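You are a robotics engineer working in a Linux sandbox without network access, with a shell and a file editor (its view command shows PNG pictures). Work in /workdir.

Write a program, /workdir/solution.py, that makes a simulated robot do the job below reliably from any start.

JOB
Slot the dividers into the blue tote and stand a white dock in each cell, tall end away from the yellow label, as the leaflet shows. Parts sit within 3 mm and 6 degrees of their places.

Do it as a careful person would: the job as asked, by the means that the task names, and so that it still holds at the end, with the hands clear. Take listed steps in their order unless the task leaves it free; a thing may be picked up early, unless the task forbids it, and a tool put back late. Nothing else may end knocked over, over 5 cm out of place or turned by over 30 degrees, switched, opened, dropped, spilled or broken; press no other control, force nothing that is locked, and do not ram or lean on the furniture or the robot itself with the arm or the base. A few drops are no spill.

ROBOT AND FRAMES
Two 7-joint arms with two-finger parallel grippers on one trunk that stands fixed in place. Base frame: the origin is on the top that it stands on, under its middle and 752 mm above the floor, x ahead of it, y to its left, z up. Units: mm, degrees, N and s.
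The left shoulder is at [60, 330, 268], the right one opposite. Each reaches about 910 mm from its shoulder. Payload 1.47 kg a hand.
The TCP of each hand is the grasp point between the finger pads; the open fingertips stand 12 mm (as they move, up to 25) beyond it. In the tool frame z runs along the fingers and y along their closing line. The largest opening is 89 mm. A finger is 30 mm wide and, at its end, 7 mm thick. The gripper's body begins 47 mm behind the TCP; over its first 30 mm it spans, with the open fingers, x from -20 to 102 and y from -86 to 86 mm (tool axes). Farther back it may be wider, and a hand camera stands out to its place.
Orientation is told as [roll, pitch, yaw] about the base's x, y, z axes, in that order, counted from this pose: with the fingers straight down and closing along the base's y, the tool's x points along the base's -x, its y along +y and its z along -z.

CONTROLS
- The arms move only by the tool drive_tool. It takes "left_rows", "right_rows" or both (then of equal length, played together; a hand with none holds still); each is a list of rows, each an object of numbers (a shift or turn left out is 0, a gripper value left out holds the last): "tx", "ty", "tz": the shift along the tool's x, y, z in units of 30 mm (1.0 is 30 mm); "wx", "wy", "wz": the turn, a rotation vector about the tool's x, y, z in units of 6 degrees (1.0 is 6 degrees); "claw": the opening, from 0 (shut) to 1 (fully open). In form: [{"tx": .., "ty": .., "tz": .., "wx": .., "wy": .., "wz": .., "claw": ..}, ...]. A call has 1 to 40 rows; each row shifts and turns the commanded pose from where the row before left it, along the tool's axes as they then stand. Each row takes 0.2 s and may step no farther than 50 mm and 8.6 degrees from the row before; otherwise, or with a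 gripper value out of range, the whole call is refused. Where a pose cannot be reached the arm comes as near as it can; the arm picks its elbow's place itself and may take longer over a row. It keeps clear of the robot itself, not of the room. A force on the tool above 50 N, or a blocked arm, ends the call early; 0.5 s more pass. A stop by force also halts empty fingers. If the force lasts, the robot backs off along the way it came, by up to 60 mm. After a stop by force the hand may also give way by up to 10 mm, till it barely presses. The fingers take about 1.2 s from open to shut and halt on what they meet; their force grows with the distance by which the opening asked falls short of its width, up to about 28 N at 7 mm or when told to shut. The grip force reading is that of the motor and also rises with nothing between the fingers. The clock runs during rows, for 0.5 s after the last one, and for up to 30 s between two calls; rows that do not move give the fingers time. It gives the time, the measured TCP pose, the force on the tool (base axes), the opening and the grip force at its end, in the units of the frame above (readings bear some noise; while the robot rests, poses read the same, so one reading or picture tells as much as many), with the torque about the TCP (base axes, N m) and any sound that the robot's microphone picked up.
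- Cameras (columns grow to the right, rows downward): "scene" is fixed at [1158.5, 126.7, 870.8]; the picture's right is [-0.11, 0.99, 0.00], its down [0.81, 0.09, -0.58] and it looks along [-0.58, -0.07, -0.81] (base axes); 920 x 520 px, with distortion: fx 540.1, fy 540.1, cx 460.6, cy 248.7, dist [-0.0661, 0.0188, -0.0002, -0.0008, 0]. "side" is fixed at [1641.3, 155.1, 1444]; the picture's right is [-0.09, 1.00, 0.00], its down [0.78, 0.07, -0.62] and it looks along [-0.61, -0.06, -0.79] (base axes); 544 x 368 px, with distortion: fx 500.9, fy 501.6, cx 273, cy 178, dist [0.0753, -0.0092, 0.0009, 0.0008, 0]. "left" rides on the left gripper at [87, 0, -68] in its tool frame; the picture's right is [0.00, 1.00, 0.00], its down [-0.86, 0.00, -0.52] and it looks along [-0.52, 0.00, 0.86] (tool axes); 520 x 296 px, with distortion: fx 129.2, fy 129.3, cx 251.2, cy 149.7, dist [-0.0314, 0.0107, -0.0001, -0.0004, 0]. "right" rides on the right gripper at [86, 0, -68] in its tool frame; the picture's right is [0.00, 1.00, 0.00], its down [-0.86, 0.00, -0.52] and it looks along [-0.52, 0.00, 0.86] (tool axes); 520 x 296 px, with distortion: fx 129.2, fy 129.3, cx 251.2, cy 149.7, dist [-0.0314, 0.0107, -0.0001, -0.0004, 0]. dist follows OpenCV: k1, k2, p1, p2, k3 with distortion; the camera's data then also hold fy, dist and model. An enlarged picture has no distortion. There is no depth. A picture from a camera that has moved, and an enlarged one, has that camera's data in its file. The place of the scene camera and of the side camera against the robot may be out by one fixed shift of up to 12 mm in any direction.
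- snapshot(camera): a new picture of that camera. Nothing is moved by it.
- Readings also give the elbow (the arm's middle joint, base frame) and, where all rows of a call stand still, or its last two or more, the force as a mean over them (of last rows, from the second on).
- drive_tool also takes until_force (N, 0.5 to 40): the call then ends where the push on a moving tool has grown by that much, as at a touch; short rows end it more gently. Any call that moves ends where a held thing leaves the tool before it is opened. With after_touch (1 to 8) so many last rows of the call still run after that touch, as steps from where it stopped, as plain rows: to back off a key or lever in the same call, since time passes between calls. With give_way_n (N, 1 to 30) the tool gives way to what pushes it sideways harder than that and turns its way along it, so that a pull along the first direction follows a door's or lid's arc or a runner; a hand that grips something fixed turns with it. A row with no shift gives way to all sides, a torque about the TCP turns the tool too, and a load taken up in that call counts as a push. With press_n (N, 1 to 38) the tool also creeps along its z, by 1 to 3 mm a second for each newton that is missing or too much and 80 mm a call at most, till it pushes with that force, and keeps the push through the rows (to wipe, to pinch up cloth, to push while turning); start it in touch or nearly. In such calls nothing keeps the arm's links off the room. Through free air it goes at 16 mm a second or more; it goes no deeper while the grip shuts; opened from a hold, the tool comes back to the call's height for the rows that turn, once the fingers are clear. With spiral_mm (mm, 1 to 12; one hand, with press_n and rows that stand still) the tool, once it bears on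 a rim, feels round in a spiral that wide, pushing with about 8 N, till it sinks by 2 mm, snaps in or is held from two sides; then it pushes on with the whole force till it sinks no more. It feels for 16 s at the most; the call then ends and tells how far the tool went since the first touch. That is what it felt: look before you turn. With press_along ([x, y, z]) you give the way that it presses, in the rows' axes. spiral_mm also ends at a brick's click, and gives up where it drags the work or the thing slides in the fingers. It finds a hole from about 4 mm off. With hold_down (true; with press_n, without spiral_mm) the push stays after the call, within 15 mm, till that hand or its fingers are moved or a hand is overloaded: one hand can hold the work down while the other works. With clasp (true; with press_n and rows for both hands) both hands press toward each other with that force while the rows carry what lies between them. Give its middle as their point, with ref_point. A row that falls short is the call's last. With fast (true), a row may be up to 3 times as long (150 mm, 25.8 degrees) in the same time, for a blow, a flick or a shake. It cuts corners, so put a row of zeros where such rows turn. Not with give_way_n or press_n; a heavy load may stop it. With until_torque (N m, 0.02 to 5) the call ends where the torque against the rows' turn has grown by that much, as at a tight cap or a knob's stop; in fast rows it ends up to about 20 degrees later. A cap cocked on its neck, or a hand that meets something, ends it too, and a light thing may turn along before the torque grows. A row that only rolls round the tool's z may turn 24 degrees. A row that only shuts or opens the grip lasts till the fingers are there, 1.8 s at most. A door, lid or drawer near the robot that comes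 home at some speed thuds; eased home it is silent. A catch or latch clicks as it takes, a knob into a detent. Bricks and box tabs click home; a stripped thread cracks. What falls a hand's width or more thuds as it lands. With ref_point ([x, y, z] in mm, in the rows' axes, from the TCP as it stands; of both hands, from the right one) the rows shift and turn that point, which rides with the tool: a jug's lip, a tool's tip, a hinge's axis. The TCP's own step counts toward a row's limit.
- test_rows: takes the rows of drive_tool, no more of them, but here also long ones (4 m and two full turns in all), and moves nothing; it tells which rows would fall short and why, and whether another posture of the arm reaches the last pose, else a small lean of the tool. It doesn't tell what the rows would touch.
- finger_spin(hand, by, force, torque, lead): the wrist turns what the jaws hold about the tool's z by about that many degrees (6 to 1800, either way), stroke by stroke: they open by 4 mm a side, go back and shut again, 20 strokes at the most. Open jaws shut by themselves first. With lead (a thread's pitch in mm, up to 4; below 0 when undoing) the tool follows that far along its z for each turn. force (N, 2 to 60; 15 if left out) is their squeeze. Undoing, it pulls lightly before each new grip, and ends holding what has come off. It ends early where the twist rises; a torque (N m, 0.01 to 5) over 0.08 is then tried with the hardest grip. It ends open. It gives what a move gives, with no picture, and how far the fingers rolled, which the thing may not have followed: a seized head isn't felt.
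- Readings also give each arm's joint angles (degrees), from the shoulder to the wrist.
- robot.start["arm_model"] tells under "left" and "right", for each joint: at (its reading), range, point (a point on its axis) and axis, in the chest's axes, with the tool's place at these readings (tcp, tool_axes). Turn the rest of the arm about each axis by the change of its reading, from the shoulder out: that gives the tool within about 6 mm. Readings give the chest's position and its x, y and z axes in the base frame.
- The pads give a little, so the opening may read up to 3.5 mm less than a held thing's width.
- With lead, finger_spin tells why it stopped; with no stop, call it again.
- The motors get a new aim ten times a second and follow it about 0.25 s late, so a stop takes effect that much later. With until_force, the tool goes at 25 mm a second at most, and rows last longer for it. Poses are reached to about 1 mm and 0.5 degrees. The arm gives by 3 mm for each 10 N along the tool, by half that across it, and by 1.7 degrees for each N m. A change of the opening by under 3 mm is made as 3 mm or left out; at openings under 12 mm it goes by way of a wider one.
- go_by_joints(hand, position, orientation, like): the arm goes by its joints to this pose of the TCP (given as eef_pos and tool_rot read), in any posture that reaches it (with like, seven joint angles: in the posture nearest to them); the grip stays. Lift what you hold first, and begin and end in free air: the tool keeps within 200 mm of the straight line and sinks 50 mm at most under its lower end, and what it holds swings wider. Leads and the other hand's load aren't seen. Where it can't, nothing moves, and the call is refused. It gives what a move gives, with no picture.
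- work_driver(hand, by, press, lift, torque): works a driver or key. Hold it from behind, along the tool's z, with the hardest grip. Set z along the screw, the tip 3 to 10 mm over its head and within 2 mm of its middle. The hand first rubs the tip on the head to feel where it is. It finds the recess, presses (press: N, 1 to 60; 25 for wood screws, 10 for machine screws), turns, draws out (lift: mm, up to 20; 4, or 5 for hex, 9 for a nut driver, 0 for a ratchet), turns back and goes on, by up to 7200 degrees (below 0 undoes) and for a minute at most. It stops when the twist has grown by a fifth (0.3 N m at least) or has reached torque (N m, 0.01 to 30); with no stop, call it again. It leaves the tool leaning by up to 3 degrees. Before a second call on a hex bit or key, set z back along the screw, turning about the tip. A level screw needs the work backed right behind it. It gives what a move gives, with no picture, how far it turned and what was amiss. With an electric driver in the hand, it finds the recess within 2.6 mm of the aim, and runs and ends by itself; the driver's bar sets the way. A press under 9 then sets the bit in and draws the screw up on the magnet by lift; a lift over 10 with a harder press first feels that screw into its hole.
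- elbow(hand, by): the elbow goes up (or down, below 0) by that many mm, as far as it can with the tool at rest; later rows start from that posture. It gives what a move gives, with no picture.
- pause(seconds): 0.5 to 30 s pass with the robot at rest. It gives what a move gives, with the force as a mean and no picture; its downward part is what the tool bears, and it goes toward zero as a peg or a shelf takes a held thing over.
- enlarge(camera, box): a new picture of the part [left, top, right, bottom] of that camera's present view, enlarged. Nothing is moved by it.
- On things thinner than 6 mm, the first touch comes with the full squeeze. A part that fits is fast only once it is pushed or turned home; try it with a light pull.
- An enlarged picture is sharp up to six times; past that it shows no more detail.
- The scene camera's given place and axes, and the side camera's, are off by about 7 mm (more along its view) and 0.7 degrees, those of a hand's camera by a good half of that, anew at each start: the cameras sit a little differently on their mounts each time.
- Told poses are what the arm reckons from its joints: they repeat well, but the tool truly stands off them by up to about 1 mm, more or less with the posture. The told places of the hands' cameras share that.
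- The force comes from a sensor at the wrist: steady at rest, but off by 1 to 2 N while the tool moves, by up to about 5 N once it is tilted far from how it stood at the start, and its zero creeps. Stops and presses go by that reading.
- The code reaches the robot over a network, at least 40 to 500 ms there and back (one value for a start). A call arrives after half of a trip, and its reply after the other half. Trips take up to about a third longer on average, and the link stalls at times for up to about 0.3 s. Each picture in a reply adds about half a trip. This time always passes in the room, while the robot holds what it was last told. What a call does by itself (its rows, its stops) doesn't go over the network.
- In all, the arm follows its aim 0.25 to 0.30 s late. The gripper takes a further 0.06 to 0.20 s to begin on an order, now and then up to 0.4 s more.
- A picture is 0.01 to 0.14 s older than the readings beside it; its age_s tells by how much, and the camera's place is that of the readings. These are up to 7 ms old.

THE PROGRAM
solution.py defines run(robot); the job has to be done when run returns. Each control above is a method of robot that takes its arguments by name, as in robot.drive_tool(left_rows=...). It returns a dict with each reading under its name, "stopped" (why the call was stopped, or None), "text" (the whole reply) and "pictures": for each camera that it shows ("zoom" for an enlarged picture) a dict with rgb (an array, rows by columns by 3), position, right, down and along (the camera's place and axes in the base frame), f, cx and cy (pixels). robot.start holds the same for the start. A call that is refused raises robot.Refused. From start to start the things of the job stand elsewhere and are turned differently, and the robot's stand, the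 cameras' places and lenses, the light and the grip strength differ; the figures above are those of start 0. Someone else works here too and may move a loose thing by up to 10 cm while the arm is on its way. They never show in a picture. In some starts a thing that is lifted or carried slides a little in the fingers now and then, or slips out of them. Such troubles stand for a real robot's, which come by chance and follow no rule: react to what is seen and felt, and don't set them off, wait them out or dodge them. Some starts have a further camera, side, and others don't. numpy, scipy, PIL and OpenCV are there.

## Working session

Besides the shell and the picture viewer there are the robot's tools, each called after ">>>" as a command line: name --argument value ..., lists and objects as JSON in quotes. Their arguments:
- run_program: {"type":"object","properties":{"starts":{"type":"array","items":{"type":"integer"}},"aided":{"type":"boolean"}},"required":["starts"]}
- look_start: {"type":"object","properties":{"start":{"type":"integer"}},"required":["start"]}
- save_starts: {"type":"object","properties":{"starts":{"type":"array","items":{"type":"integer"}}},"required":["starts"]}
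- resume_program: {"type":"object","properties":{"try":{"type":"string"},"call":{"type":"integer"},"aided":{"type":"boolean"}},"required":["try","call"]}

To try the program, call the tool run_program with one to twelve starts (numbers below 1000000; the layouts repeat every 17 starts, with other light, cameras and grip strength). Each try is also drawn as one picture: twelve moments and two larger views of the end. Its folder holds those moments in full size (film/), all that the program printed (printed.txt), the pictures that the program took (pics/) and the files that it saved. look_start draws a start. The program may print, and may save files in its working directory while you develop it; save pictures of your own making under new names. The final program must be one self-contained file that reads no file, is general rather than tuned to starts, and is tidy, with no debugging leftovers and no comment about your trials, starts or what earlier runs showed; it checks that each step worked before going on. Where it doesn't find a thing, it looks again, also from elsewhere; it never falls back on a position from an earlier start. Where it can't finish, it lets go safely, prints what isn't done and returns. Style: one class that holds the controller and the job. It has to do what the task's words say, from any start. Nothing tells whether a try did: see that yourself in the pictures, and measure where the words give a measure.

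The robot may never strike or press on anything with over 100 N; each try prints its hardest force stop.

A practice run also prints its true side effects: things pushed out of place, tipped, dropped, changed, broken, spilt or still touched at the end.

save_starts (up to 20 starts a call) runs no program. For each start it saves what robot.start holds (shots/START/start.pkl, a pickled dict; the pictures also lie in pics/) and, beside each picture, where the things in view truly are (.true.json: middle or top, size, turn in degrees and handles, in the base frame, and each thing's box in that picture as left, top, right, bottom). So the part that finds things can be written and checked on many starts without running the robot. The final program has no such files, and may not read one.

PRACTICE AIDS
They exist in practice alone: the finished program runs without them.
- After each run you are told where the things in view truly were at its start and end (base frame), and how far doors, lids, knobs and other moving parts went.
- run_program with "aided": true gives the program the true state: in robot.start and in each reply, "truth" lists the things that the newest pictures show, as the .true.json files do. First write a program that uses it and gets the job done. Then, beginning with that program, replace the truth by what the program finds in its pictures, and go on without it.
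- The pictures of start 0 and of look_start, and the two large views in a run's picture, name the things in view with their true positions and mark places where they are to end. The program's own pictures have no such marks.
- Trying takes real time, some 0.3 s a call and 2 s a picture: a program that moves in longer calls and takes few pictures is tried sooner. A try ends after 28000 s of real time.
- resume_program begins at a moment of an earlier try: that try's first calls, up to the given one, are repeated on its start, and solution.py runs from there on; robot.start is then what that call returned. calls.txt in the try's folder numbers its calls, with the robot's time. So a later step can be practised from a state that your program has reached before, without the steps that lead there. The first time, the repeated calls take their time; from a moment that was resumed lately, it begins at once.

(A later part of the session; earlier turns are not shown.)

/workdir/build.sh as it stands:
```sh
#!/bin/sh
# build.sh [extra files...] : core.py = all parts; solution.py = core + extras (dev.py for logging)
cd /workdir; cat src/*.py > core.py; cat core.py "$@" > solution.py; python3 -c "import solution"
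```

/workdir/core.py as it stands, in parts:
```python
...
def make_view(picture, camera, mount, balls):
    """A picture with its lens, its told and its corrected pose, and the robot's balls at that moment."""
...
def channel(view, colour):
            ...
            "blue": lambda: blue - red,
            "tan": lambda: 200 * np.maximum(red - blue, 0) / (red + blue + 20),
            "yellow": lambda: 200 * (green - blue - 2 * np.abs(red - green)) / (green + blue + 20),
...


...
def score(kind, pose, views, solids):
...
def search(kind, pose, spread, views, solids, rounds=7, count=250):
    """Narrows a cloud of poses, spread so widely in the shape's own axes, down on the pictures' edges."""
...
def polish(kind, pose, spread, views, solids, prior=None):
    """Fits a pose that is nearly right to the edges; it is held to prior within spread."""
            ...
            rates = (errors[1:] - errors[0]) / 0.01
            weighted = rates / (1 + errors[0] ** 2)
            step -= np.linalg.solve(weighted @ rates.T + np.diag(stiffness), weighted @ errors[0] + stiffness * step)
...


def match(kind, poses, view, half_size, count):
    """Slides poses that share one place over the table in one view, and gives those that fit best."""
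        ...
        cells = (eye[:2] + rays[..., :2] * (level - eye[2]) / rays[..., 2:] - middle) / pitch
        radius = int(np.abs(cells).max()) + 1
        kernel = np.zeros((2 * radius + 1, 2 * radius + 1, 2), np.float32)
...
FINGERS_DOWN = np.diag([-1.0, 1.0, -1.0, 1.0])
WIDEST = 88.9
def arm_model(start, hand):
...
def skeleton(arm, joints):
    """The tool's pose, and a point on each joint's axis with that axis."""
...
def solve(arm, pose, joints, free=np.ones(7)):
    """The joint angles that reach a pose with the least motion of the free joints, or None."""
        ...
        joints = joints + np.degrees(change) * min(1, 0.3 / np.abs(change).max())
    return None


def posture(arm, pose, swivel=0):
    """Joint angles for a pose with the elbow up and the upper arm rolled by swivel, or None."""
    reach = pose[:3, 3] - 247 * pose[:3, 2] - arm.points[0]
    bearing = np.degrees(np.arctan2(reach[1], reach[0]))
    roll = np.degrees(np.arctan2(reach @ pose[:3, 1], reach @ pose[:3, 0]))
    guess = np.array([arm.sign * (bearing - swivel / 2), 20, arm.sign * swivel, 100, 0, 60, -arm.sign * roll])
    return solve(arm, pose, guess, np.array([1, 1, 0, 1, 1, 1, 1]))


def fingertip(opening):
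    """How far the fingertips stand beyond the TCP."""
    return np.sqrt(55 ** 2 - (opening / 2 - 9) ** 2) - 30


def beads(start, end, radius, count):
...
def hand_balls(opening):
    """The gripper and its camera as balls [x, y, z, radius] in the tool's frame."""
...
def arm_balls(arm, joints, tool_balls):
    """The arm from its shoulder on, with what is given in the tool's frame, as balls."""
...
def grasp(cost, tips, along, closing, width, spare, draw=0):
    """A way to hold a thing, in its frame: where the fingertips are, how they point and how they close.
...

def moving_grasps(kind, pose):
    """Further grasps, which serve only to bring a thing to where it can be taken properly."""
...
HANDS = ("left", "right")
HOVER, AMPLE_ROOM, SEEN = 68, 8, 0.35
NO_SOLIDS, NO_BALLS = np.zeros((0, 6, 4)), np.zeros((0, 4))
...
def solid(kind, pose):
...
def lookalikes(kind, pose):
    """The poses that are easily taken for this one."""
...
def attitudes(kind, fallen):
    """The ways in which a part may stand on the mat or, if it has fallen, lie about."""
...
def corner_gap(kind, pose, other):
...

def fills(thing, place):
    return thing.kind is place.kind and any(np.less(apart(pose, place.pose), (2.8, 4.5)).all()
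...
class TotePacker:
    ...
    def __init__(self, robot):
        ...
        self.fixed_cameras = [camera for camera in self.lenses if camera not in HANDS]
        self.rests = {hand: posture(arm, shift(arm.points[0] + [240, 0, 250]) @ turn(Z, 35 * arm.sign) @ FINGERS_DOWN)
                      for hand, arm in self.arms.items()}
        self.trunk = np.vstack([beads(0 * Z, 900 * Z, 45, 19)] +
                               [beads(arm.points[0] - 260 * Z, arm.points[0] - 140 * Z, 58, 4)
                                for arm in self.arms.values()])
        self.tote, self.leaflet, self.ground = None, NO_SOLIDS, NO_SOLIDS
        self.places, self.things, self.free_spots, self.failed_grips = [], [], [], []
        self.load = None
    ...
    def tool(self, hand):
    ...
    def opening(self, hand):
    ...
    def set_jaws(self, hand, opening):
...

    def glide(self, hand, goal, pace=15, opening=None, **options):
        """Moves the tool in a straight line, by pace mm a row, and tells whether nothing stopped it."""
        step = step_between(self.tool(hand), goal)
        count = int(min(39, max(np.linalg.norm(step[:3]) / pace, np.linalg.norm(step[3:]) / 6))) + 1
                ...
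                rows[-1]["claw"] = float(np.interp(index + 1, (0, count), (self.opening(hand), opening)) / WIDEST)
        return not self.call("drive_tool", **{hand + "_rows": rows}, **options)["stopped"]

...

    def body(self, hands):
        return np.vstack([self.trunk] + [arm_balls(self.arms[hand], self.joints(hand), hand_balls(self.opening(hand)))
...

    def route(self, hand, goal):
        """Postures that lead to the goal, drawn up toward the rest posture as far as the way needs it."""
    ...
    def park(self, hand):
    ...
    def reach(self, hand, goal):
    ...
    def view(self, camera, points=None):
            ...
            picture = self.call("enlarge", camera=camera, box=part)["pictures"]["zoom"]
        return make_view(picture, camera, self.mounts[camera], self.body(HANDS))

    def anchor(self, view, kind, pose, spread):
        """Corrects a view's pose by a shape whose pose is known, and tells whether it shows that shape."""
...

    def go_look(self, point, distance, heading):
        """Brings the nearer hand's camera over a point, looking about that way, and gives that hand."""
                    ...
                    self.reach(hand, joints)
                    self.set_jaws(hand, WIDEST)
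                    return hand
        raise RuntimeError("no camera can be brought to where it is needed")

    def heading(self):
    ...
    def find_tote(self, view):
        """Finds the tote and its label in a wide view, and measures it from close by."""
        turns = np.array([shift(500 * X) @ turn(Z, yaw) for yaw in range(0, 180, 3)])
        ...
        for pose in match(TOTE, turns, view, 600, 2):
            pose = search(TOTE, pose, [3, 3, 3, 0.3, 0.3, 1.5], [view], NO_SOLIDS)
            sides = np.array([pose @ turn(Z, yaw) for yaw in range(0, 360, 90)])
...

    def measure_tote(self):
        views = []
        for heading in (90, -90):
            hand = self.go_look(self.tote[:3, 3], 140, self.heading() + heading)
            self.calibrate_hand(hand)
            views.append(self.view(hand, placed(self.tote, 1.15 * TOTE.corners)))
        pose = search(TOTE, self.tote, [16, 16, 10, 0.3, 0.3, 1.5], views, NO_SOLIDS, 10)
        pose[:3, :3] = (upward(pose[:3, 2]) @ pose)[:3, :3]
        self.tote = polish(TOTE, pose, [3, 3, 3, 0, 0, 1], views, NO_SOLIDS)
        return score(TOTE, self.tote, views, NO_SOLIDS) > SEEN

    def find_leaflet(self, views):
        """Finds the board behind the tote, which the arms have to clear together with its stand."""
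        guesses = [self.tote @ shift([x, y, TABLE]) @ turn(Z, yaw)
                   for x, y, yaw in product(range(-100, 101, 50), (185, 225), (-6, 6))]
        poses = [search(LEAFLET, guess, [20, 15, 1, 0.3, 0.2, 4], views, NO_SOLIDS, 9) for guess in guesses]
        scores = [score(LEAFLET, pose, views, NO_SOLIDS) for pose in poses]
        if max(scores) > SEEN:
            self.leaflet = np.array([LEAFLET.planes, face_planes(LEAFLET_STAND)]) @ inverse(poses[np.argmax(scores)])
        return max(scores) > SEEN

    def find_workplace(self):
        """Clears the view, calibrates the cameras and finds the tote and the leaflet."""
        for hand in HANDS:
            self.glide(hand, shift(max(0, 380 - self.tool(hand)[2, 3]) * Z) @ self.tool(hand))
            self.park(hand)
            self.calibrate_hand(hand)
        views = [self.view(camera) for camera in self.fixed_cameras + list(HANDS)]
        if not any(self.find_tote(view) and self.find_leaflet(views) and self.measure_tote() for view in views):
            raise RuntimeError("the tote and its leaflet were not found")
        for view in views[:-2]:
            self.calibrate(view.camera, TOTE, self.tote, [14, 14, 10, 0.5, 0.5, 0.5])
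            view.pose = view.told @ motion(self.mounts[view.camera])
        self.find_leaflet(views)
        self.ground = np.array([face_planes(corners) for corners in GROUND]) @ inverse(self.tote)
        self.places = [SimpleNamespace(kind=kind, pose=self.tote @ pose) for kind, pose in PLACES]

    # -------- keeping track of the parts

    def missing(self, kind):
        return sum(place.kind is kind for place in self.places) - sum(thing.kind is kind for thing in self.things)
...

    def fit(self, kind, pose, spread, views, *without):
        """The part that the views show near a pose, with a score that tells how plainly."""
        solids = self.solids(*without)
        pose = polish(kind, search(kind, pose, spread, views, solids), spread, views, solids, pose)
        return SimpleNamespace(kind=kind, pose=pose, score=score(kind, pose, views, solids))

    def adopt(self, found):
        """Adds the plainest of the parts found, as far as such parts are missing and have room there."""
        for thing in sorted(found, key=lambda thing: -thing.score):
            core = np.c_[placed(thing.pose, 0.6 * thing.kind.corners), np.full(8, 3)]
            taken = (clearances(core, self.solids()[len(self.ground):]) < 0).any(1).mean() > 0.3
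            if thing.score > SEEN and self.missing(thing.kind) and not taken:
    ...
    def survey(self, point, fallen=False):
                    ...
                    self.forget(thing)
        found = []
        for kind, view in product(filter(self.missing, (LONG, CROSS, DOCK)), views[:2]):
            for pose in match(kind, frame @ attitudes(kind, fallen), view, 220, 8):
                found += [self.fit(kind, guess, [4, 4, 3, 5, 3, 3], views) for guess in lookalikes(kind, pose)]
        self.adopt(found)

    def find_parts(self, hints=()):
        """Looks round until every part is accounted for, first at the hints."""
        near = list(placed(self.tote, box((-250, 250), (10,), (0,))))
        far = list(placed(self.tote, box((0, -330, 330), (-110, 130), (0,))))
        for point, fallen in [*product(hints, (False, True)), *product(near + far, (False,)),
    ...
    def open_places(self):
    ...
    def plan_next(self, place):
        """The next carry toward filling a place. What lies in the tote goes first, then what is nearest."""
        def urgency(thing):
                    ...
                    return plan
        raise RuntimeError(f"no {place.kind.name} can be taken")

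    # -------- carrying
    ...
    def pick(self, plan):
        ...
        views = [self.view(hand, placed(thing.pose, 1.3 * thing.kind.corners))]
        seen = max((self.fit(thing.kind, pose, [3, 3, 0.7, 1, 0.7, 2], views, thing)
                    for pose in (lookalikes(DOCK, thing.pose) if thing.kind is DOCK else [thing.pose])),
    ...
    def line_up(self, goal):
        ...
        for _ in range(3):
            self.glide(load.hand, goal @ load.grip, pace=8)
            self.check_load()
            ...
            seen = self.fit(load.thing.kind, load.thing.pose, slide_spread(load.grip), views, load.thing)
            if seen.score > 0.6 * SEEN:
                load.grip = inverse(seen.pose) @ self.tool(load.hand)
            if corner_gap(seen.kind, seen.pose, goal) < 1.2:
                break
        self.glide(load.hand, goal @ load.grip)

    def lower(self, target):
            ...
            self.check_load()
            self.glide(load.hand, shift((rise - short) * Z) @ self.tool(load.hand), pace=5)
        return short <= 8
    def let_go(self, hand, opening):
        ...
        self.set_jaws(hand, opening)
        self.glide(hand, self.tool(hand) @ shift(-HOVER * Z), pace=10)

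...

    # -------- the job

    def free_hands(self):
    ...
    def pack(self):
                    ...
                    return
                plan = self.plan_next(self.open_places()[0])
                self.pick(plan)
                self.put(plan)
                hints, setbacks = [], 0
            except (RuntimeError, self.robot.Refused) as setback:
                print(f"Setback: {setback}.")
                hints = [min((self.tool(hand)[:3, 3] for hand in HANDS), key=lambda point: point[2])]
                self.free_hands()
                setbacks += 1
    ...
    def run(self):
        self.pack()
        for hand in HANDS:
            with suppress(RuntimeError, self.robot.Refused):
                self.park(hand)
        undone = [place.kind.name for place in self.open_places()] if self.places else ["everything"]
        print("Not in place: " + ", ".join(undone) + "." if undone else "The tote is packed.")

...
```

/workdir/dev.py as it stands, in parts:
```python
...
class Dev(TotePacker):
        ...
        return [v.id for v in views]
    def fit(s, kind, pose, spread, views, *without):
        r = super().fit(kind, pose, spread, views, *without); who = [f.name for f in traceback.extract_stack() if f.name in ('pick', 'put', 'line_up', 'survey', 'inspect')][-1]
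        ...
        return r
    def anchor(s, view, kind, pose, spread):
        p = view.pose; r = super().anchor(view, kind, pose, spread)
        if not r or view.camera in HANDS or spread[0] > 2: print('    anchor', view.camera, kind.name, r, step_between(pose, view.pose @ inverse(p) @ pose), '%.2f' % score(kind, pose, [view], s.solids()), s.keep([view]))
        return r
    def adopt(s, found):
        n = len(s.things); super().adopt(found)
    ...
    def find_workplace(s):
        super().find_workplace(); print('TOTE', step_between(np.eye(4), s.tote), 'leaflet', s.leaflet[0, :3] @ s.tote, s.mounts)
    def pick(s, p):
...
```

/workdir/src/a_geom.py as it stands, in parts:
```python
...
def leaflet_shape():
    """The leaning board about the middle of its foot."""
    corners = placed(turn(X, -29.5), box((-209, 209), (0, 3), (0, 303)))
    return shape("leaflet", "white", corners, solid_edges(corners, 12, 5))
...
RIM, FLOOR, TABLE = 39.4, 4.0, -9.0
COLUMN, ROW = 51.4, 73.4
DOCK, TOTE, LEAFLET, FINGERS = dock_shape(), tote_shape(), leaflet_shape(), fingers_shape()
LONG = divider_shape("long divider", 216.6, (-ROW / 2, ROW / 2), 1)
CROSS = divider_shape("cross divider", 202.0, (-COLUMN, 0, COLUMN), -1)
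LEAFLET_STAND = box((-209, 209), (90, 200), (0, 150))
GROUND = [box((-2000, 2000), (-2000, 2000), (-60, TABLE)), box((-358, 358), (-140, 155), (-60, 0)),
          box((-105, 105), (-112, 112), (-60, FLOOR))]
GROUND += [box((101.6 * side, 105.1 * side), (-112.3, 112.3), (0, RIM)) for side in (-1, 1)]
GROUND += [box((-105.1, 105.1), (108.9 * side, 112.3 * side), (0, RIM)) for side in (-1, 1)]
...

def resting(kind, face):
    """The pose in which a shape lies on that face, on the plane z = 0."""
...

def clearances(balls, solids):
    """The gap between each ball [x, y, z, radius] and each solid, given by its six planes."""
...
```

View /workdir/v/a.png

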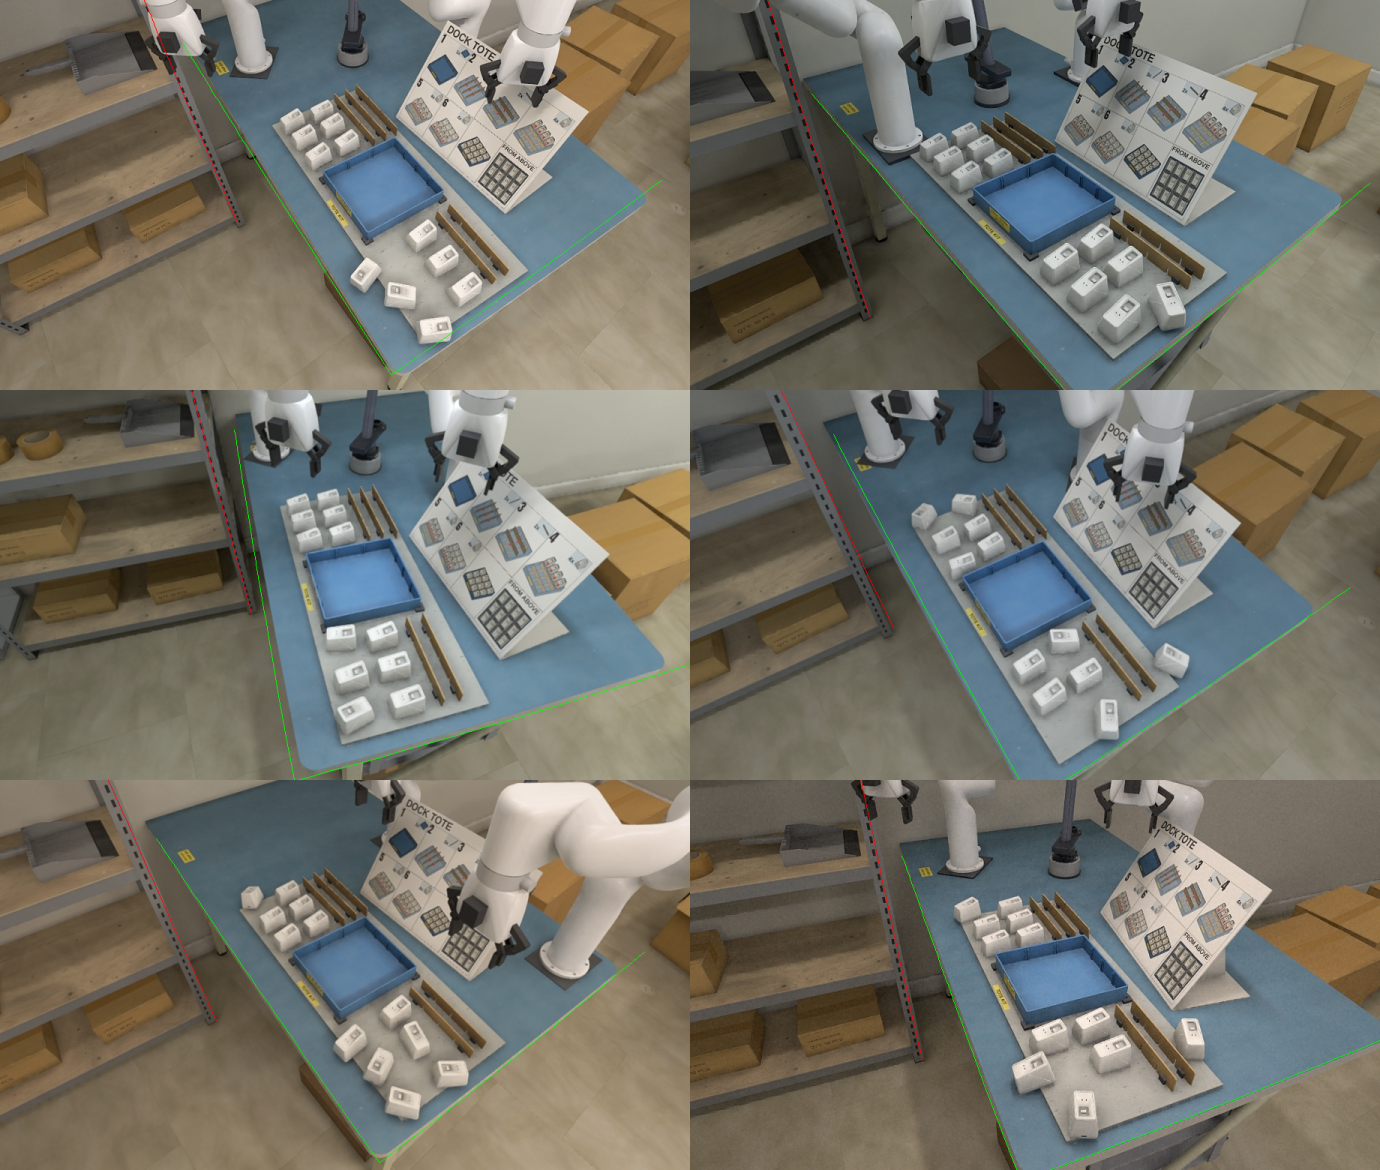

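```bash
cd /workdir && cat > ed.py <<'E'
"""tiny edit helper: rep(file, old, new), cut(file, start_marker, end_marker, new)"""
def path(f): import glob; return glob.glob(f'/workdir/src/{f}_*.py')[0] if len(f)==1 else f
def rep(f,old,new,n=1):
    p=path(f); s=open(p).read(); assert s.count(old)==n,(s.count(old),old); open(p,'w').write(s.replace(old,new))
def cut(f,a,b,new):
    p=path(f); s=open(p).read(); i=s.index(a); j=s.index(b,i+1) if b else len(s); open(p,'w').write(s[:i]+new+s[j:])
E
python3 - <<'E'
from ed import *
rep('b','200 * np.maximum(red - blue, 0) / (red + blue + 20)','1.5 * np.maximum(red - blue, -10)')
rep('b','weighted = rates / (1 + errors[0] ** 2)','weighted = 0.2 * rates / (1 + errors[0] ** 2)')
rep('b','radius = int(np.abs(cells).max()) + 1','radius = int(np.abs(cells).max(initial=0)) + 1')
rep('a','''GROUND += [box((101.6''','''GROUND += [box((x + end - 9, x + end + 9), (y - 7, y + 7), (0, 11)) for end in (-78, 78)
           for x, y in ((-240, 64), (-240, 102), (-240, 140), (240, 64), (240, 102))]
GROUND += [box((101.6''')
rep('a','LEAFLET_STAND = box((-209, 209), (90, 200), (0, 150))\n','LEAFLET_STAND = box((-209, 209), (90, 200), (0, 150))\nSHELF = box((-2000, -585), (-2000, -285), (-800, 2000))\n')
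cut('a','def resting','def clearances','')
cut('e','        self.rests = {hand','        self.trunk','')
rep('e','''        self.tote, self.leaflet, self.ground = None, NO_SOLIDS, NO_SOLIDS
''','''        self.calibrations, self.rests = dict.fromkeys(HANDS, 0.0), {}
        self.tote, self.leaflet, self.leaflet_home, self.ground = None, None, None, NO_SOLIDS
''')
cut('e','    def glide','        step = step_between(self.tool','''    def glide(self, hand, goal, pace=5, force=15, opening=None):
        """Moves the tool in a straight line, by pace mm a row, and tells whether it met less than that force."""
''')
rep('e','''**{hand + "_rows": rows}, **options)["stopped"]''','''until_force=force, **{hand + "_rows": rows})["stopped"]''')
cut('e','    def body','    def route','''    def body(self, postures):
        """The trunk, and the arms in the postures given for their hands, as balls."""
        return np.vstack([self.trunk] + [arm_balls(self.arms[hand], joints, hand_balls(self.opening(hand)))
                                         for hand, joints in postures.items()])

    def furniture(self):
        return np.array([solid(LEAFLET, self.leaflet), face_planes(placed(self.leaflet, LEAFLET_STAND)),
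                         face_planes(placed(self.tote, SHELF))])

    def room(self, hand, postures, tool_balls, solids):
        """The least clearance over some postures; that from the furniture and the robot counts a third."""
        other, furniture, least = HANDS[hand == "left"], self.furniture(), AMPLE_ROOM
        rest = self.body({other: self.rests[other]})
        for joints in postures:
            balls = arm_balls(self.arms[hand], joints, tool_balls)
            wide = np.hstack([cdist(balls[:, :3], rest[:, :3]) - balls[:, 3:] - rest[:, 3],
                              clearances(balls, furniture)])
            least = min(least, wide.min() / 3 - 2, clearances(balls, solids).min(initial=least) + 2, joints[1] + 55)
        return least

''')
rep('e','self.mounts[camera], self.body(HANDS))','self.mounts[camera], self.body({hand: self.joints(hand) for hand in HANDS}))')
cut('e','    def anchor','    def go_look','''    def anchor(self, view, kind, pose, spread, guess=None):
        """Corrects a view's pose by a shape whose pose is known, and tells how plainly it shows that shape."""
        solids = self.solids()
        found = search(kind, pose if guess is None else guess, np.minimum(1.5 * np.array(spread), 4), [view], solids)
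        found = polish(kind, found, spread, [view], solids, pose)
        plainness = score(kind, found, [view], solids)
        if plainness > SEEN:
            view.pose = pose @ inverse(found) @ view.pose
        return plainness

    def calibrate_hand(self, hand):
        """Finds from the open fingers how the hand's camera sits on its mount, unless that is well known."""
        if self.calibrations[hand] < 0.72:
            view = self.view(hand, placed(self.tool(hand), FINGERS.corners))
            plainness = self.anchor(view, FINGERS, self.tool(hand), [3, 3, 3, 0.25, 0.25, 0.25])
            if plainness > self.calibrations[hand]:
                self.calibrations[hand], self.mounts[hand] = plainness, step_between(view.told, view.pose)

    def calibrate_fixed(self, camera):
        """Finds from the tote how a fixed camera stands."""
        view = self.view(camera, placed(self.tote, 1.25 * TOTE.corners))
        for guess in match(TOTE, self.tote[None], view, 200, 1):
            self.anchor(view, TOTE, self.tote, [14, 14, 14, 0.5, 0.5, 0.5], guess)
        self.mounts[camera] = step_between(view.told, view.pose)

''')
rep('e','''                    self.set_jaws(hand, WIDEST)
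''','''                    self.set_jaws(hand, WIDEST)
                    self.calibrate_hand(hand)
''')
cut('e','    def measure_tote',None,'''    def measure_tote(self):
        """Measures the tote with a hand's camera from two opposite sides, so that the camera's errors cancel."""
        views = [self.view(self.go_look(self.tote[:3, 3], 140, self.heading() + heading),
                           placed(self.tote, 1.25 * TOTE.corners)) for heading in (90, -90)]
        guesses = [guess for rise in (-15, 0, 15)
                   for guess in match(TOTE, (shift(rise * Z) @ self.tote)[None], views[0], 170, 1)]
        poses = [search(TOTE, guess, [4, 4, 6, 0, 0, 1.5], views, NO_SOLIDS) for guess in guesses + [self.tote]]
        pose = max(poses, key=lambda pose: score(TOTE, pose, views, NO_SOLIDS))
        self.tote = polish(TOTE, pose, [3, 3, 3, 0, 0, 1], views, NO_SOLIDS)
        if score(TOTE, self.tote, views, NO_SOLIDS) < SEEN:
            raise RuntimeError("the tote does not show from close by")

    def find_leaflet(self, guesses, views):
        """Finds the board near one of the guesses; the arms have to clear it together with its stand."""
        poses = [search(LEAFLET, guess, [20, 15, 1, 0.3, 0.2, 4], views, NO_SOLIDS, 9) for guess in guesses]
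        pose = max(poses, key=lambda pose: score(LEAFLET, pose, views, NO_SOLIDS))
        if score(LEAFLET, pose, views, NO_SOLIDS) < SEEN:
            raise RuntimeError("the leaflet was not found")
        self.leaflet = polish(LEAFLET, pose, [3, 3, 1, 0.3, 0.2, 1], views, NO_SOLIDS)

    def find_workplace(self):
        """Finds the tote and the leaflet, clears the view and calibrates the cameras."""
        for hand in HANDS:
            self.glide(hand, shift(max(0, 340 - self.tool(hand)[2, 3]) * Z) @ self.tool(hand))
        views = [self.view(camera) for camera in self.fixed_cameras + list(HANDS)]
        view = next(filter(self.find_tote, views), None)
        if view is None:
            raise RuntimeError("the tote was not found")
        self.find_leaflet([self.tote @ shift([x, y, TABLE]) @ turn(Z, yaw)
                           for x, y, yaw in product(range(-100, 101, 50), (185, 225), (-6, 6))], [view])
        for hand, arm in self.arms.items():
            x, y, _ = self.tote[:3, 3] - arm.points[0]
            toward = shift(arm.points[0]) @ turn(Z, np.degrees(np.arctan2(y, x)))
            self.rests[hand] = posture(arm, toward @ shift([230, 0, 250]) @ turn(Z, 90 * arm.sign) @ FINGERS_DOWN)
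        self.measure_tote()
        for hand in HANDS:
            self.park(hand)
        for camera in self.fixed_cameras:
            self.calibrate_fixed(camera)
        self.find_leaflet([self.leaflet], [self.view(camera) for camera in self.fixed_cameras])
        self.leaflet_home = self.leaflet
        self.ground = np.array([face_planes(corners) for corners in GROUND]) @ inverse(self.tote)
        self.places = [SimpleNamespace(kind=kind, pose=self.tote @ pose) for kind, pose in PLACES]
''')
rep('e','''        """Finds the tote and its label in a wide view, and measures it from close by."""''','''        """Looks for the tote and its label in a wide view, and tells whether they show."""''')
rep('e','[3, 3, 3, 0.3, 0.3, 1.5], [view], NO_SOLIDS)','[3, 3, 3, 0, 0, 1.5], [view], NO_SOLIDS)')
E
./build.sh; python3 - <<'E'
from dv import *
st=pickle.load(open(f'shots/0/start.pkl','rb'))
for h in HANDS:
  a=arm_model(st,h); print(a.at)
  for r,z in ((230,250),(300,220),(200,280)):
    print(r,z,posture(a,shift(a.points[0]+[r,0,z])@turn(Z,90*a.sign)@FINGERS_DOWN))
E
```

```text
[-27.1 -15.1  15.8 125.9   4.3  68.8 166.5]
230 250 [  0.  -33.3   0.   96.6  -0.  116.7  90. ]
300 220 [  0.  -25.3   0.   97.3  -0.  108.   90. ]
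200 280 [  0.  -33.7   0.   90.1  -0.  123.5  90. ]
[  49.7  -27.9  -42.   129.9  -19.1   72.5 -162.8]
230 250 [  0.  -33.3   0.   96.6   0.  116.7  90. ]
300 220 [  0.  -25.3   0.   97.3   0.  108.   90. ]
200 280 [  0.  -33.6   0.   90.1   0.  123.5  90. ]
```

```bash
cd /workdir && ls ed.py && grep -n "SHELF\|def glide\|def calibrate\|def furniture\|until_force\|def find_workplace" src/*.py && wc -l src/*.py
```

```text
ed.py
src/a_geom.py:170:SHELF = box((-2000, -585), (-2000, -285), (-800, 2000))
src/e_job.py:97:    def glide(self, hand, goal, pace=5, force=15, opening=None):
src/e_job.py:107:        return not self.call("drive_tool", until_force=force, **{hand + "_rows": rows})["stopped"]
src/e_job.py:121:    def furniture(self):
src/e_job.py:123:                         face_planes(placed(self.tote, SHELF))])
src/e_job.py:205:    def calibrate_hand(self, hand):
src/e_job.py:213:    def calibrate_fixed(self, camera):
src/e_job.py:272:    def find_workplace(self):
src/f_job.py:157:        self.glide(hand, start, pace=4, until_force=6)
src/f_job.py:168:        self.glide(hand, shift(HOVER * Z) @ self.tool(hand), pace=5, until_force=15)
src/f_job.py:201:        self.glide(load.hand, shift(-1.5 * Z) @ target @ load.grip, pace=3, until_force=5)
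src/f_job.py:238:            self.glide(hand, shift(-self.tool(hand)[2, 3] * Z) @ self.tool(hand), pace=4, until_force=4)
  188 src/a_geom.py
  191 src/b_vision.py
   87 src/c_arm.py
   47 src/d_grasps.py
  294 src/e_job.py
  276 src/f_job.py
 1083 total
```

```bash
cd /workdir && python3 - <<'E'
from ed import *
rep('e','''def fills(thing''','''def settled(kind, pose):
    """A pose in the tote's frame, laid flat if it is about so on one level; or else None."""
    plane = kind.planes[np.argmin(kind.planes[:, :3] @ pose[2, :3])]
    flat = upward(-pose[:3, :3] @ plane[:3]) @ pose
    flat[:3, 3] = pose[:3, 3]
    feet = placed(flat, 0.9 * kind.corners[np.abs(kind.corners @ plane[:3] + plane[3]) < 1])[:, :2]
    levels = {max(top[-1, 2] for top in LEVELS if (top[0, :2] < foot).all() and (foot < top[-1, :2]).all())
              for foot in feet}
    flat[2, 3] = max(levels) - plane[3]
    return flat if len(levels) == 1 and corner_gap(kind, flat, pose) < 6 else None


def level_spread(pose, reach, angle):
    """The spread, in a thing's own axes, of its shifts and turns on a level."""
    up = np.abs(pose[2, :3])
    return np.r_[0.1 + reach * (1 - up), 0.05 + angle * up ** 2]


def fills(thing''')
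cut('a','GROUND = [box','GROUND += [box((x + end','''LEVELS = [box((-2000, 2000), (-2000, 2000), (-60, TABLE)), box((-358, 358), (-140, 155), (-60, 0)),
          box((-105, 105), (-112, 112), (-60, FLOOR))]
''')
rep('a','GROUND += [box((x + end - 9, x + end + 9), (y - 7, y + 7), (0, 11)) for end in (-78, 78)\n           for x','GROUND = LEVELS + [box((x + end - 9, x + end + 9), (y - 7, y + 7), (0, 11)) for end in (-78, 78)\n                   for x')
rep('a','corners = placed(turn(X, -29.5), box((-209, 209), (0, 3), (0, 303)))','corners = placed(LEAFLET_LEAN, box((-209, 209), (0, 3), (0, 303)))')
rep('a','COLUMN, ROW = 51.4, 73.4\n','COLUMN, ROW = 51.4, 73.4\nLEAFLET_LEAN = turn(X, -29.5)\n')
rep('d','def moving_grasps','''def leaflet_grasps():
    """The grasps on the middle of the leaflet's top edge."""
    _, back, up = LEAFLET_LEAN[:3, :3].T
    return [grasp(0, 280 * up + 1.5 * back, -up, side * back, 3, 50) for side in (1, -1)]


def moving_grasps''')
cut('f','    def fit(','    def adopt','''    def fit(self, kind, pose, spread, views, *without):
        """The part that the views show near a pose, with a score that tells how plainly."""
        solids = self.solids(*without)
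        pose = polish(kind, search(kind, pose, spread, views, solids), spread, views, solids, pose)
        plainness = score(kind, pose, views, solids)
        flat = settled(kind, inverse(self.tote) @ pose)
        if flat is not None:
            pose = polish(kind, self.tote @ flat, level_spread(flat, 2, 2), views, solids)
        return SimpleNamespace(kind=kind, pose=pose, score=plainness)

''')
cut('f','        found = []\n        for kind, view','    def find_parts','''        found = []
        for kind, view in product(filter(self.missing, (LONG, CROSS, DOCK)), views[:2]):
            for pose in match(kind, frame @ attitudes(kind, fallen), view, 220, 8):
                if not any(other.kind is kind and other.score > 1.5 * SEEN and apart(other.pose, pose)[0] < 15
                           for other in found + self.things):
                    found += [self.fit(kind, guess, [4, 4, 3, 3, 3, 3], views)
                              for guess in (lookalikes(kind, pose) if fallen or kind is DOCK else [pose])]
        self.adopt(found)

''')
rep('f','''        """The next carry toward filling a place. What lies in the tote goes first, then what is nearest."""''','''        """The next carry toward filling a place, or None. What lies in the tote goes first, then what is nearest."""''')
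rep('f','''        raise RuntimeError(f"no {place.kind.name} can be taken")
''','''        return None

    def plan_leaflet(self, place):
        """Where the leaflet has to stand for the next carry to become possible."""
        origin = self.leaflet
        try:
            for offset in (0, 130, -130, 190, -190):
                self.leaflet = self.leaflet_home @ shift(offset * X)
                way = np.linspace(placed(origin, LEAFLET.edges[:, 0]), placed(self.leaflet, LEAFLET.edges[:, 0]), 8)
                way = np.vstack(way)
                if (clearances(np.c_[way, np.full(len(way), 4)], self.solids()[len(LEVELS):]).min() > 0
                        and clearances(self.trunk, self.furniture()).min() > 0 and self.plan_next(place)):
                    return self.leaflet
        finally:
            self.leaflet = origin
        raise RuntimeError(f"no {place.kind.name} can be taken")
''')
rep('f','self.fit(thing.kind, pose, [3, 3, 0.7, 1, 0.7, 2], views, thing)','self.fit(thing.kind, pose, level_spread(pose, 3, 2), views, thing)')
rep('f','self.glide(hand, start, pace=4, until_force=6)','self.glide(hand, start, pace=4, force=6)')
rep('f','self.tool(hand), pace=5, until_force=15)','self.tool(hand))')
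rep('f','self.glide(load.hand, goal @ load.grip, pace=8)','self.glide(load.hand, goal @ load.grip)')
rep('f','''            if seen.score > 0.6 * SEEN:
                load.grip = inverse(seen.pose) @ self.tool(load.hand)
''','''            grip = inverse(seen.pose) @ self.tool(load.hand)
            if seen.score > SEEN and max(apart(grip, load.hold.held)) < 15 and self.can_glide(load.hand, goal @ grip):
                load.grip = grip
''')
rep('e','    def route(','''    def can_glide(self, hand, goal):
        joints = solve(self.arms[hand], goal, self.joints(hand))
        return joints is not None and self.room(hand, [joints], hand_balls(self.opening(hand)), NO_SOLIDS) > -1

    def route(''')
rep('f','pace=3, until_force=5)','pace=3, force=5)')
rep('f','self.tool(load.hand), pace=5)','self.tool(load.hand))')
rep('f','shift(-HOVER * Z), pace=10)','shift(-HOVER * Z))')
rep('f','pace=4, until_force=4)','pace=4, force=4)')
rep('f','''    # -------- the job
''','''    def move_leaflet(self, goal):
        """Takes the leaflet by its top edge and moves it along its length, barely off the table."""
        ways = [(self.approach(hand, None, self.leaflet @ hold.held, hold.opening), hand, hold)
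                for hand, hold in product(HANDS, leaflet_grasps())]
        ways = [(way, hand, hold) for way, hand, hold in ways
                if way and solve(self.arms[hand], goal @ hold.held, way.behind) is not None]
        if not ways:
            raise RuntimeError("the leaflet is out of reach")
        way, hand, hold = min(ways, key=lambda choice: choice[0].cost + abs(choice[0].behind[6]) / 90)
        self.reach(hand, way.behind)
        self.set_jaws(hand, hold.opening)
        if self.glide(hand, self.leaflet @ hold.held, force=4):
            self.set_jaws(hand, 0)
            for stop in (shift(4 * Z) @ self.leaflet, shift(4 * Z) @ goal, goal):
                self.glide(hand, stop @ hold.held)
            self.leaflet = self.tool(hand) @ inverse(hold.held)
        self.let_go(hand, hold.opening)
        self.find_leaflet([self.leaflet, self.leaflet_home], [self.view(camera) for camera in self.fixed_cameras])

    # -------- the job
''')
rep('f','''                plan = self.plan_next(self.open_places()[0])
                self.pick(plan)
                self.put(plan)
                hints, setbacks = [], 0
''','''                plan = self.plan_next(self.open_places()[0])
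                if plan:
                    self.pick(plan)
                    self.put(plan)
                    hints, setbacks = [], 0
                else:
                    self.move_leaflet(self.plan_leaflet(self.open_places()[0]))
''')
rep('f','''        self.pack()
''','''        self.pack()
        for _ in range(3):
            if self.places and corner_gap(LEAFLET, self.leaflet, self.leaflet_home) > 20:
                with suppress(RuntimeError, self.robot.Refused):
                    self.move_leaflet(self.leaflet_home)
''')
rep('dev.py','''    def anchor(s, view, kind, pose, spread):
        p = view.pose; r = super().anchor(view, kind, pose, spread)
        if not r or view.camera in HANDS or spread[0] > 2: print('    anchor', view.camera, kind.name, r, step_between(pose, view.pose @ inverse(p) @ pose), '%.2f' % score(kind, pose, [view], s.solids()), s.keep([view]))
''','''    def anchor(s, view, kind, pose, spread, *a):
        p = view.pose; r = super().anchor(view, kind, pose, spread, *a); d = step_between(pose, view.pose @ inverse(p) @ pose)
        if r < .45 or spread[0] > 2 or np.abs(d[:2]).max() > 1.8: print('    anchor', view.camera, kind.name, d, '%.2f' % r, s.keep([view]))
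''')
rep('dev.py',"s.leaflet[0, :3] @ s.tote, s.mounts)","s.loc(s.leaflet), s.mounts)\n    def move_leaflet(s, g):\n        print('LEAFLET', s.n, s.loc(s.leaflet), '->', s.loc(g)); super().move_leaflet(g); print('  now', s.n, s.loc(s.leaflet))")
E
./build.sh dev.py
cat > sim.py <<'E'
"""planner-only dry run on the saved layouts"""
from dv import *
L=pickle.load(open('layouts.pkl','rb'))
class Rb:
    class Refused(Exception): pass
class Dry(TotePacker):
    def __init__(s,i):
        r=Rb(); r.start=pickle.load(open(f'shots/{i}/start.pkl','rb')); super().__init__(r); s.i=i; s.log=[]; s.moves=0
    def setj(s,h,q):
        p=skeleton(s.arms[h],q)[0]; s.readings[h+'_joint angles']=q; s.readings[h+'_eef_pos']=p[:3,3]; s.readings[h+'_tool_rot']=Rotation.from_matrix((p@FINGERS_DOWN)[:3,:3]).as_euler('xyz',degrees=True)
    def call(s,c,**a): s.moves+=1; s.setj(a['hand'],np.array(a['like']))
    def glide(s,h,g,**k):
        q=s.joints(h); a=s.tool(h); st=step_between(a,g)
        for f in (.25,.5,.75,1):
            q=solve(s.arms[h],a@motion(st*f),q)
            if q is None: s.log.append('!noik'); return True
            if s.rests and s.places and not getattr(s,'lf',0):
                r=s.room(h,[q],hand_balls(s.opening(h)),NO_SOLIDS)
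                if r<0: s.log.append('!%.0f'%r)
        s.setj(h,q); return True
    def set_jaws(s,h,o): s.readings[h+'_opening']=min(WIDEST,max(o,getattr(s,'w',0)))
    def view(s,c,p=None): return make_view(s.robot.start['pictures'][c],c,np.zeros(6),s.body({h:a.at for h,a in s.arms.items()}))
    def calibrate_hand(s,h): pass
    def calibrate_fixed(s,c):
        s.tote=L[s.i]['F']; super().calibrate_fixed(c)
    def measure_tote(s):
        for h in (90,-90): s.go_look(s.tote[:3,3],140,s.heading()+h)
    def find_parts(s,h=()):
        if s.things: return
        for u,h in product((-250,250),(0,180)): s.go_look(placed(s.tote,np.array([[u,10,0]]))[0],220,s.heading()+h)
        N=lambda k,p: SimpleNamespace(kind=k,pose=p,score=1)
        s.things=[N(LONG,s.tote@shift([-240,v,17])) for v in (64,102,140)]+[N(CROSS,s.tote@shift([240,v,17])) for v in (64,102)]+[N(DOCK,D) for D in L[s.i]['docks']]
        s.places=s.places[:len(s.things)]
    def fit(s,k,p,*a): return SimpleNamespace(kind=k,pose=p,score=1)
    def tote_views(s,*a): return []
    def pick(s,p):
        s.w=p.hold.width; s.log.append('%s%s%s%.0f'%(p.thing.kind.name[0],p.hand[0].upper(),'' if abs(step_between(s.tote,p.target)[0])<100 else '*%.0f:'%np.degrees(np.arccos(-(p.thing.pose@p.hold.start)[2,2]*.99999)),p.taking.cost+p.leaving.cost)); super().pick(p)
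    def move_leaflet(s,g):
        s.log.append('LEAF%.0f'%step_between(s.leaflet,g)[0]); s.lf=1; s.w=3; f=s.find_leaflet; s.find_leaflet=lambda *a:0; super().move_leaflet(g); s.lf=0
if __name__=='__main__':
  for i in map(int,sys.argv[1:]):
    t=time.time(); d=Dry(i); d.run(); print(i,step_between(d.tote,d.leaflet)[[0,1,5]],' '.join(d.log),'moves',d.moves,'%.0fs'%(time.time()-t),flush=True)
E
export OMP_NUM_THREADS=1; (timeout 560 python3 sim.py 0 1 2 3 4 5 6 7 8 > v/s1.txt 2>&1 &  timeout 560 python3 sim.py 9 10 11 12 13 14 15 16 > v/s2.txt 2>&1; wait); grep -hv "is packed" v/s1.txt v/s2.txt | uniq | cut -c1-250
```

```text
Setback: no dock can be taken.
Not in place: dock.
0 [ 24.8 214.4   6.1] lL5 lL2 lL1 cL8 cL12 dR10 dL6 dL9 dL9 dL9 dL9 dL14 dL19 dL*45:12 dL9 dL*45:13 dL10 LEAF130 dL*45:19 dL15 LEAF-130 moves 81 136s
Setback: no camera can be brought to where it is needed.
Not in place: everything.
1 [ 11.8 232.    4.3]  moves 4 23s
Setback: no dock can be taken.
Not in place: dock.
2 [  3.1 213.2   0.5] lL7 lL3 lL2 cL9 cL13 dL9 dL6 dL6 dL11 dL11 dL10 dL15 dL20 dL20 dL19 LEAF130 dL19 LEAF-130 moves 61 78s
Setback: no dock can be taken.
Not in place: dock.
3 [  6.1 207.4   3. ] lR5 lR2 lR0 cR13 cR11 dL15 dL11 dL14 dL12 dR14 dR8 dR13 dR17 dR22 dR19 dR*30:17 dR13 moves 63 88s
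Setback: no dock can be taken.
Not in place: dock.
4 [ 68.  217.2  -5.7] lL4 lL2 lL1 cL6 cL11 dL9 dL11 dL6 dL9 dL12 dL9 dL13 dL20 dL21 dL18 dL18 moves 48 50s
Setback: no dock can be taken.
Not in place: dock, dock.
5 [-38.2 215.5  -5.3] lL6 lL4 lL3 cL12 cL13 dR9 dL7 dL10 dL10 dL10 dL11 dL12 dL18 LEAF130 dL22 dL18 LEAF-130 moves 60 116s
Setback: the left arm has no free way.
Not in place: everything.
6 [ 36.7 197.4  -0.5]  moves 2 19s
9 [ -3.8 218.4   2.5] lR9 lR6 lR5 cL2 cL5 dR10 dL8 dR6 dL10 dL10 dR7 dR12 dR14 dL17 dR9 dL16 dL17 moves 80 16s
Setback: no camera can be brought to where it is needed.
Not in place: long divider, long divider, long divider, cross divider, cross divider, dock, dock, dock, dock, dock, dock, dock, dock, dock, dock, dock, dock.
10 [ 52.6 219.9   7.8]  moves 25 14s
Setback: no dock can be taken.
Not in place: dock.
11 [ 46.9 240.8  -1. ] lL5 lL4 lL2 cL10 cL15 dR11 dL7 dL7 dL10 dR13 dL11 dL16 dL20 dL22 dL19 dL*45:13 dL9 moves 68 73s
Setback: no dock can be taken.
Not in place: dock.
12 [ 64.3 190.7   2.5] lL6 lL2 lL1 cL7 cL11 dR14 dL9 dL6 dL9 dL9 dL8 dL13 dL21 dL22 dL19 dL19 moves 55 64s
Setback: no camera can be brought to where it is needed.
Not in place: everything.
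13 [ 11.2 206.5   1.1]  moves 4 22s
Setback: no camera can be brought to where it is needed.
Not in place: everything.
14 [ 18.6 211.5   5.5]  moves 4 23s
15 [ -0.9 212.5  -3.1] lL6 lL3 lL1 cL9 cL13 dR13 dL9 dL6 dL9 dL11 dL10 dL14 dL17 dL20 dL18 LEAF130 dL19 dL*45:19 dL18 LEAF-130 moves 65 27s
16 [-19.8 212.2   5.3] lL7 lL9 lR8 cL6 cL7 dL11 dL12 dL8 dR10 dR11 dL18 dR9 dL16 dR13 dL12 dR24 dL19 moves 77 18s
```

```bash
cd /workdir && cat > t9.py <<'E'
from sim import *
ims=[]
for i in (0,1,11,4):
    d=Dry(i); d.tote=L[i]['F']
    for c in d.fixed_cameras: d.calibrate_fixed(c)
    vs=[d.view(c) for c in d.fixed_cameras]
    d.find_leaflet([d.tote@shift([x,y,TABLE]) for x in (0,50) for y in (185,225)],vs)
    print(i,step_between(d.tote,d.leaflet),[round(score(LEAFLET,d.leaflet,[v],NO_SOLIDS),2) for v in vs],[d.mounts[c] for c in d.fixed_cameras])
    ims.append(draw(vs[0],[(LEAFLET,d.leaflet,NO_SOLIDS,(0,0,255)),(TOTE,d.tote,NO_SOLIDS,(0,255,0))],1.5)[:560,560:1260])
mont(ims,'v/a.png',2,1)
E
python3 t9.py
```

```text
0 [ 23.4 226.6 -11.2   0.7   0.7   9.5] [np.float64(0.49), np.float64(0.23)] [array([-11.7,  -5.5,  16.8,  -0.2,   0. ,  -0. ]), array([-0.,  0.,  0.,  0.,  0., -0.])]Traceback (most recent call last):
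  File "/workdir/t9.py", line 7, in <module>
    d.find_leaflet([d.tote@shift([x,y,TABLE]) for x in (0,50) for y in (185,225)],vs)
    ~~~~~~~~~~~~~~^^^^^^^^^^^^^^^^^^^^^^^^^^^^^^^^^^^^^^^^^^^^^^^^^^^^^^^^^^^^^^^^^^^
  File "/workdir/core.py", line 811, in find_leaflet
    raise RuntimeError("the leaflet was not found")
RuntimeError: the leaflet was not found
```

View /workdir/v/a.png

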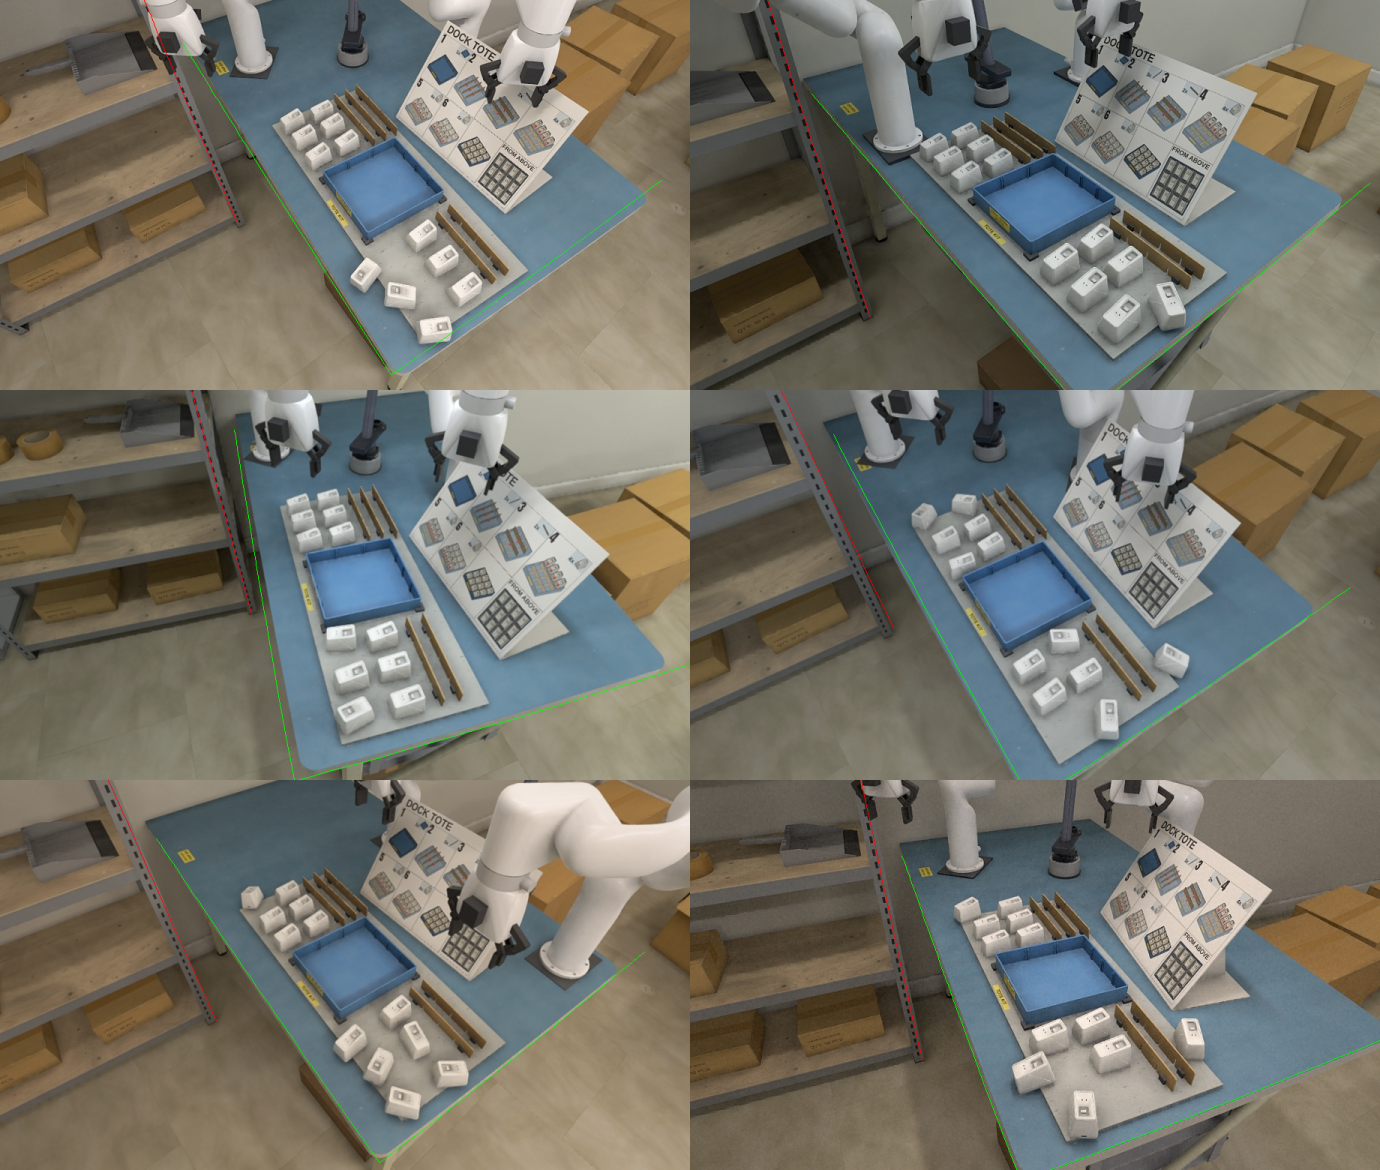

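```bash
cd /workdir && cat > t9.py <<'E'
from dv import *
import json
rec,V=load('009_start0'); F=rec[0]['tote']
M={'scene':[3.046, -2.313, 19.413, -0.068, -0.893, 0.253],'side':[5.032, -8.281, 9.982, -0.419, 0.079, 0.433],'left':[2.2,2.8,-6.7,.1,0,-.1],'right':[3.9,1.4,-3.5,0,-.1,-.3]}
def pic(run,name,cam):
    j=json.load(open(f'runs/{run}/pics/{name}.json')); j['rgb']=cv2.imread(f'runs/{run}/pics/{name}.png')[:,:,::-1]; return make_view(j,cam,M[cam],NO_BALLS)
vs=[pic('009_start0','010_scene','scene'),pic('009_start0','011_side','side'),pic('009_start0','012_left','left'),V[10],V[11],V[6],V[7],V[2]]
V[2].pose=V[2].told@motion(M['left'])
P=F@shift([13,196.5,TABLE])@turn(Z,4.4)
print([round(score(LEAFLET,P,[v],NO_SOLIDS),2) for v in vs])
Q=search(LEAFLET,P,[3,3,1,.5,.2,1],vs,NO_SOLIDS); Q=polish(LEAFLET,Q,[5,5,5,2,2,2],vs,NO_SOLIDS); print(step_between(F,Q),[round(score(LEAFLET,Q,[v],NO_SOLIDS),2) for v in vs])
D=lambda v,s: draw(v,[(LEAFLET,Q,NO_SOLIDS,(0,0,255))],s)
mont([D(vs[0],2)[:600,1000:1650],D(vs[1],3.5)[150:750,950:1600],D(vs[2],3)[100:700,500:1150],D(vs[7],1.25)],'v/a.png',2,1)
E
python3 t9.py
```

```text
[np.float64(0.21), np.float64(0.51), np.float64(0.44), np.float64(0.14), np.float64(-0.14), np.float64(-0.13), np.float64(0.11), np.float64(-0.14)]
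[  9.3 203.8  -5.9  -0.2   0.4   5.1] [np.float64(0.78), np.float64(0.79), np.float64(0.76), np.float64(0.2), np.float64(0.29), np.float64(0.64), np.float64(0.45), np.float64(0.55)]
```

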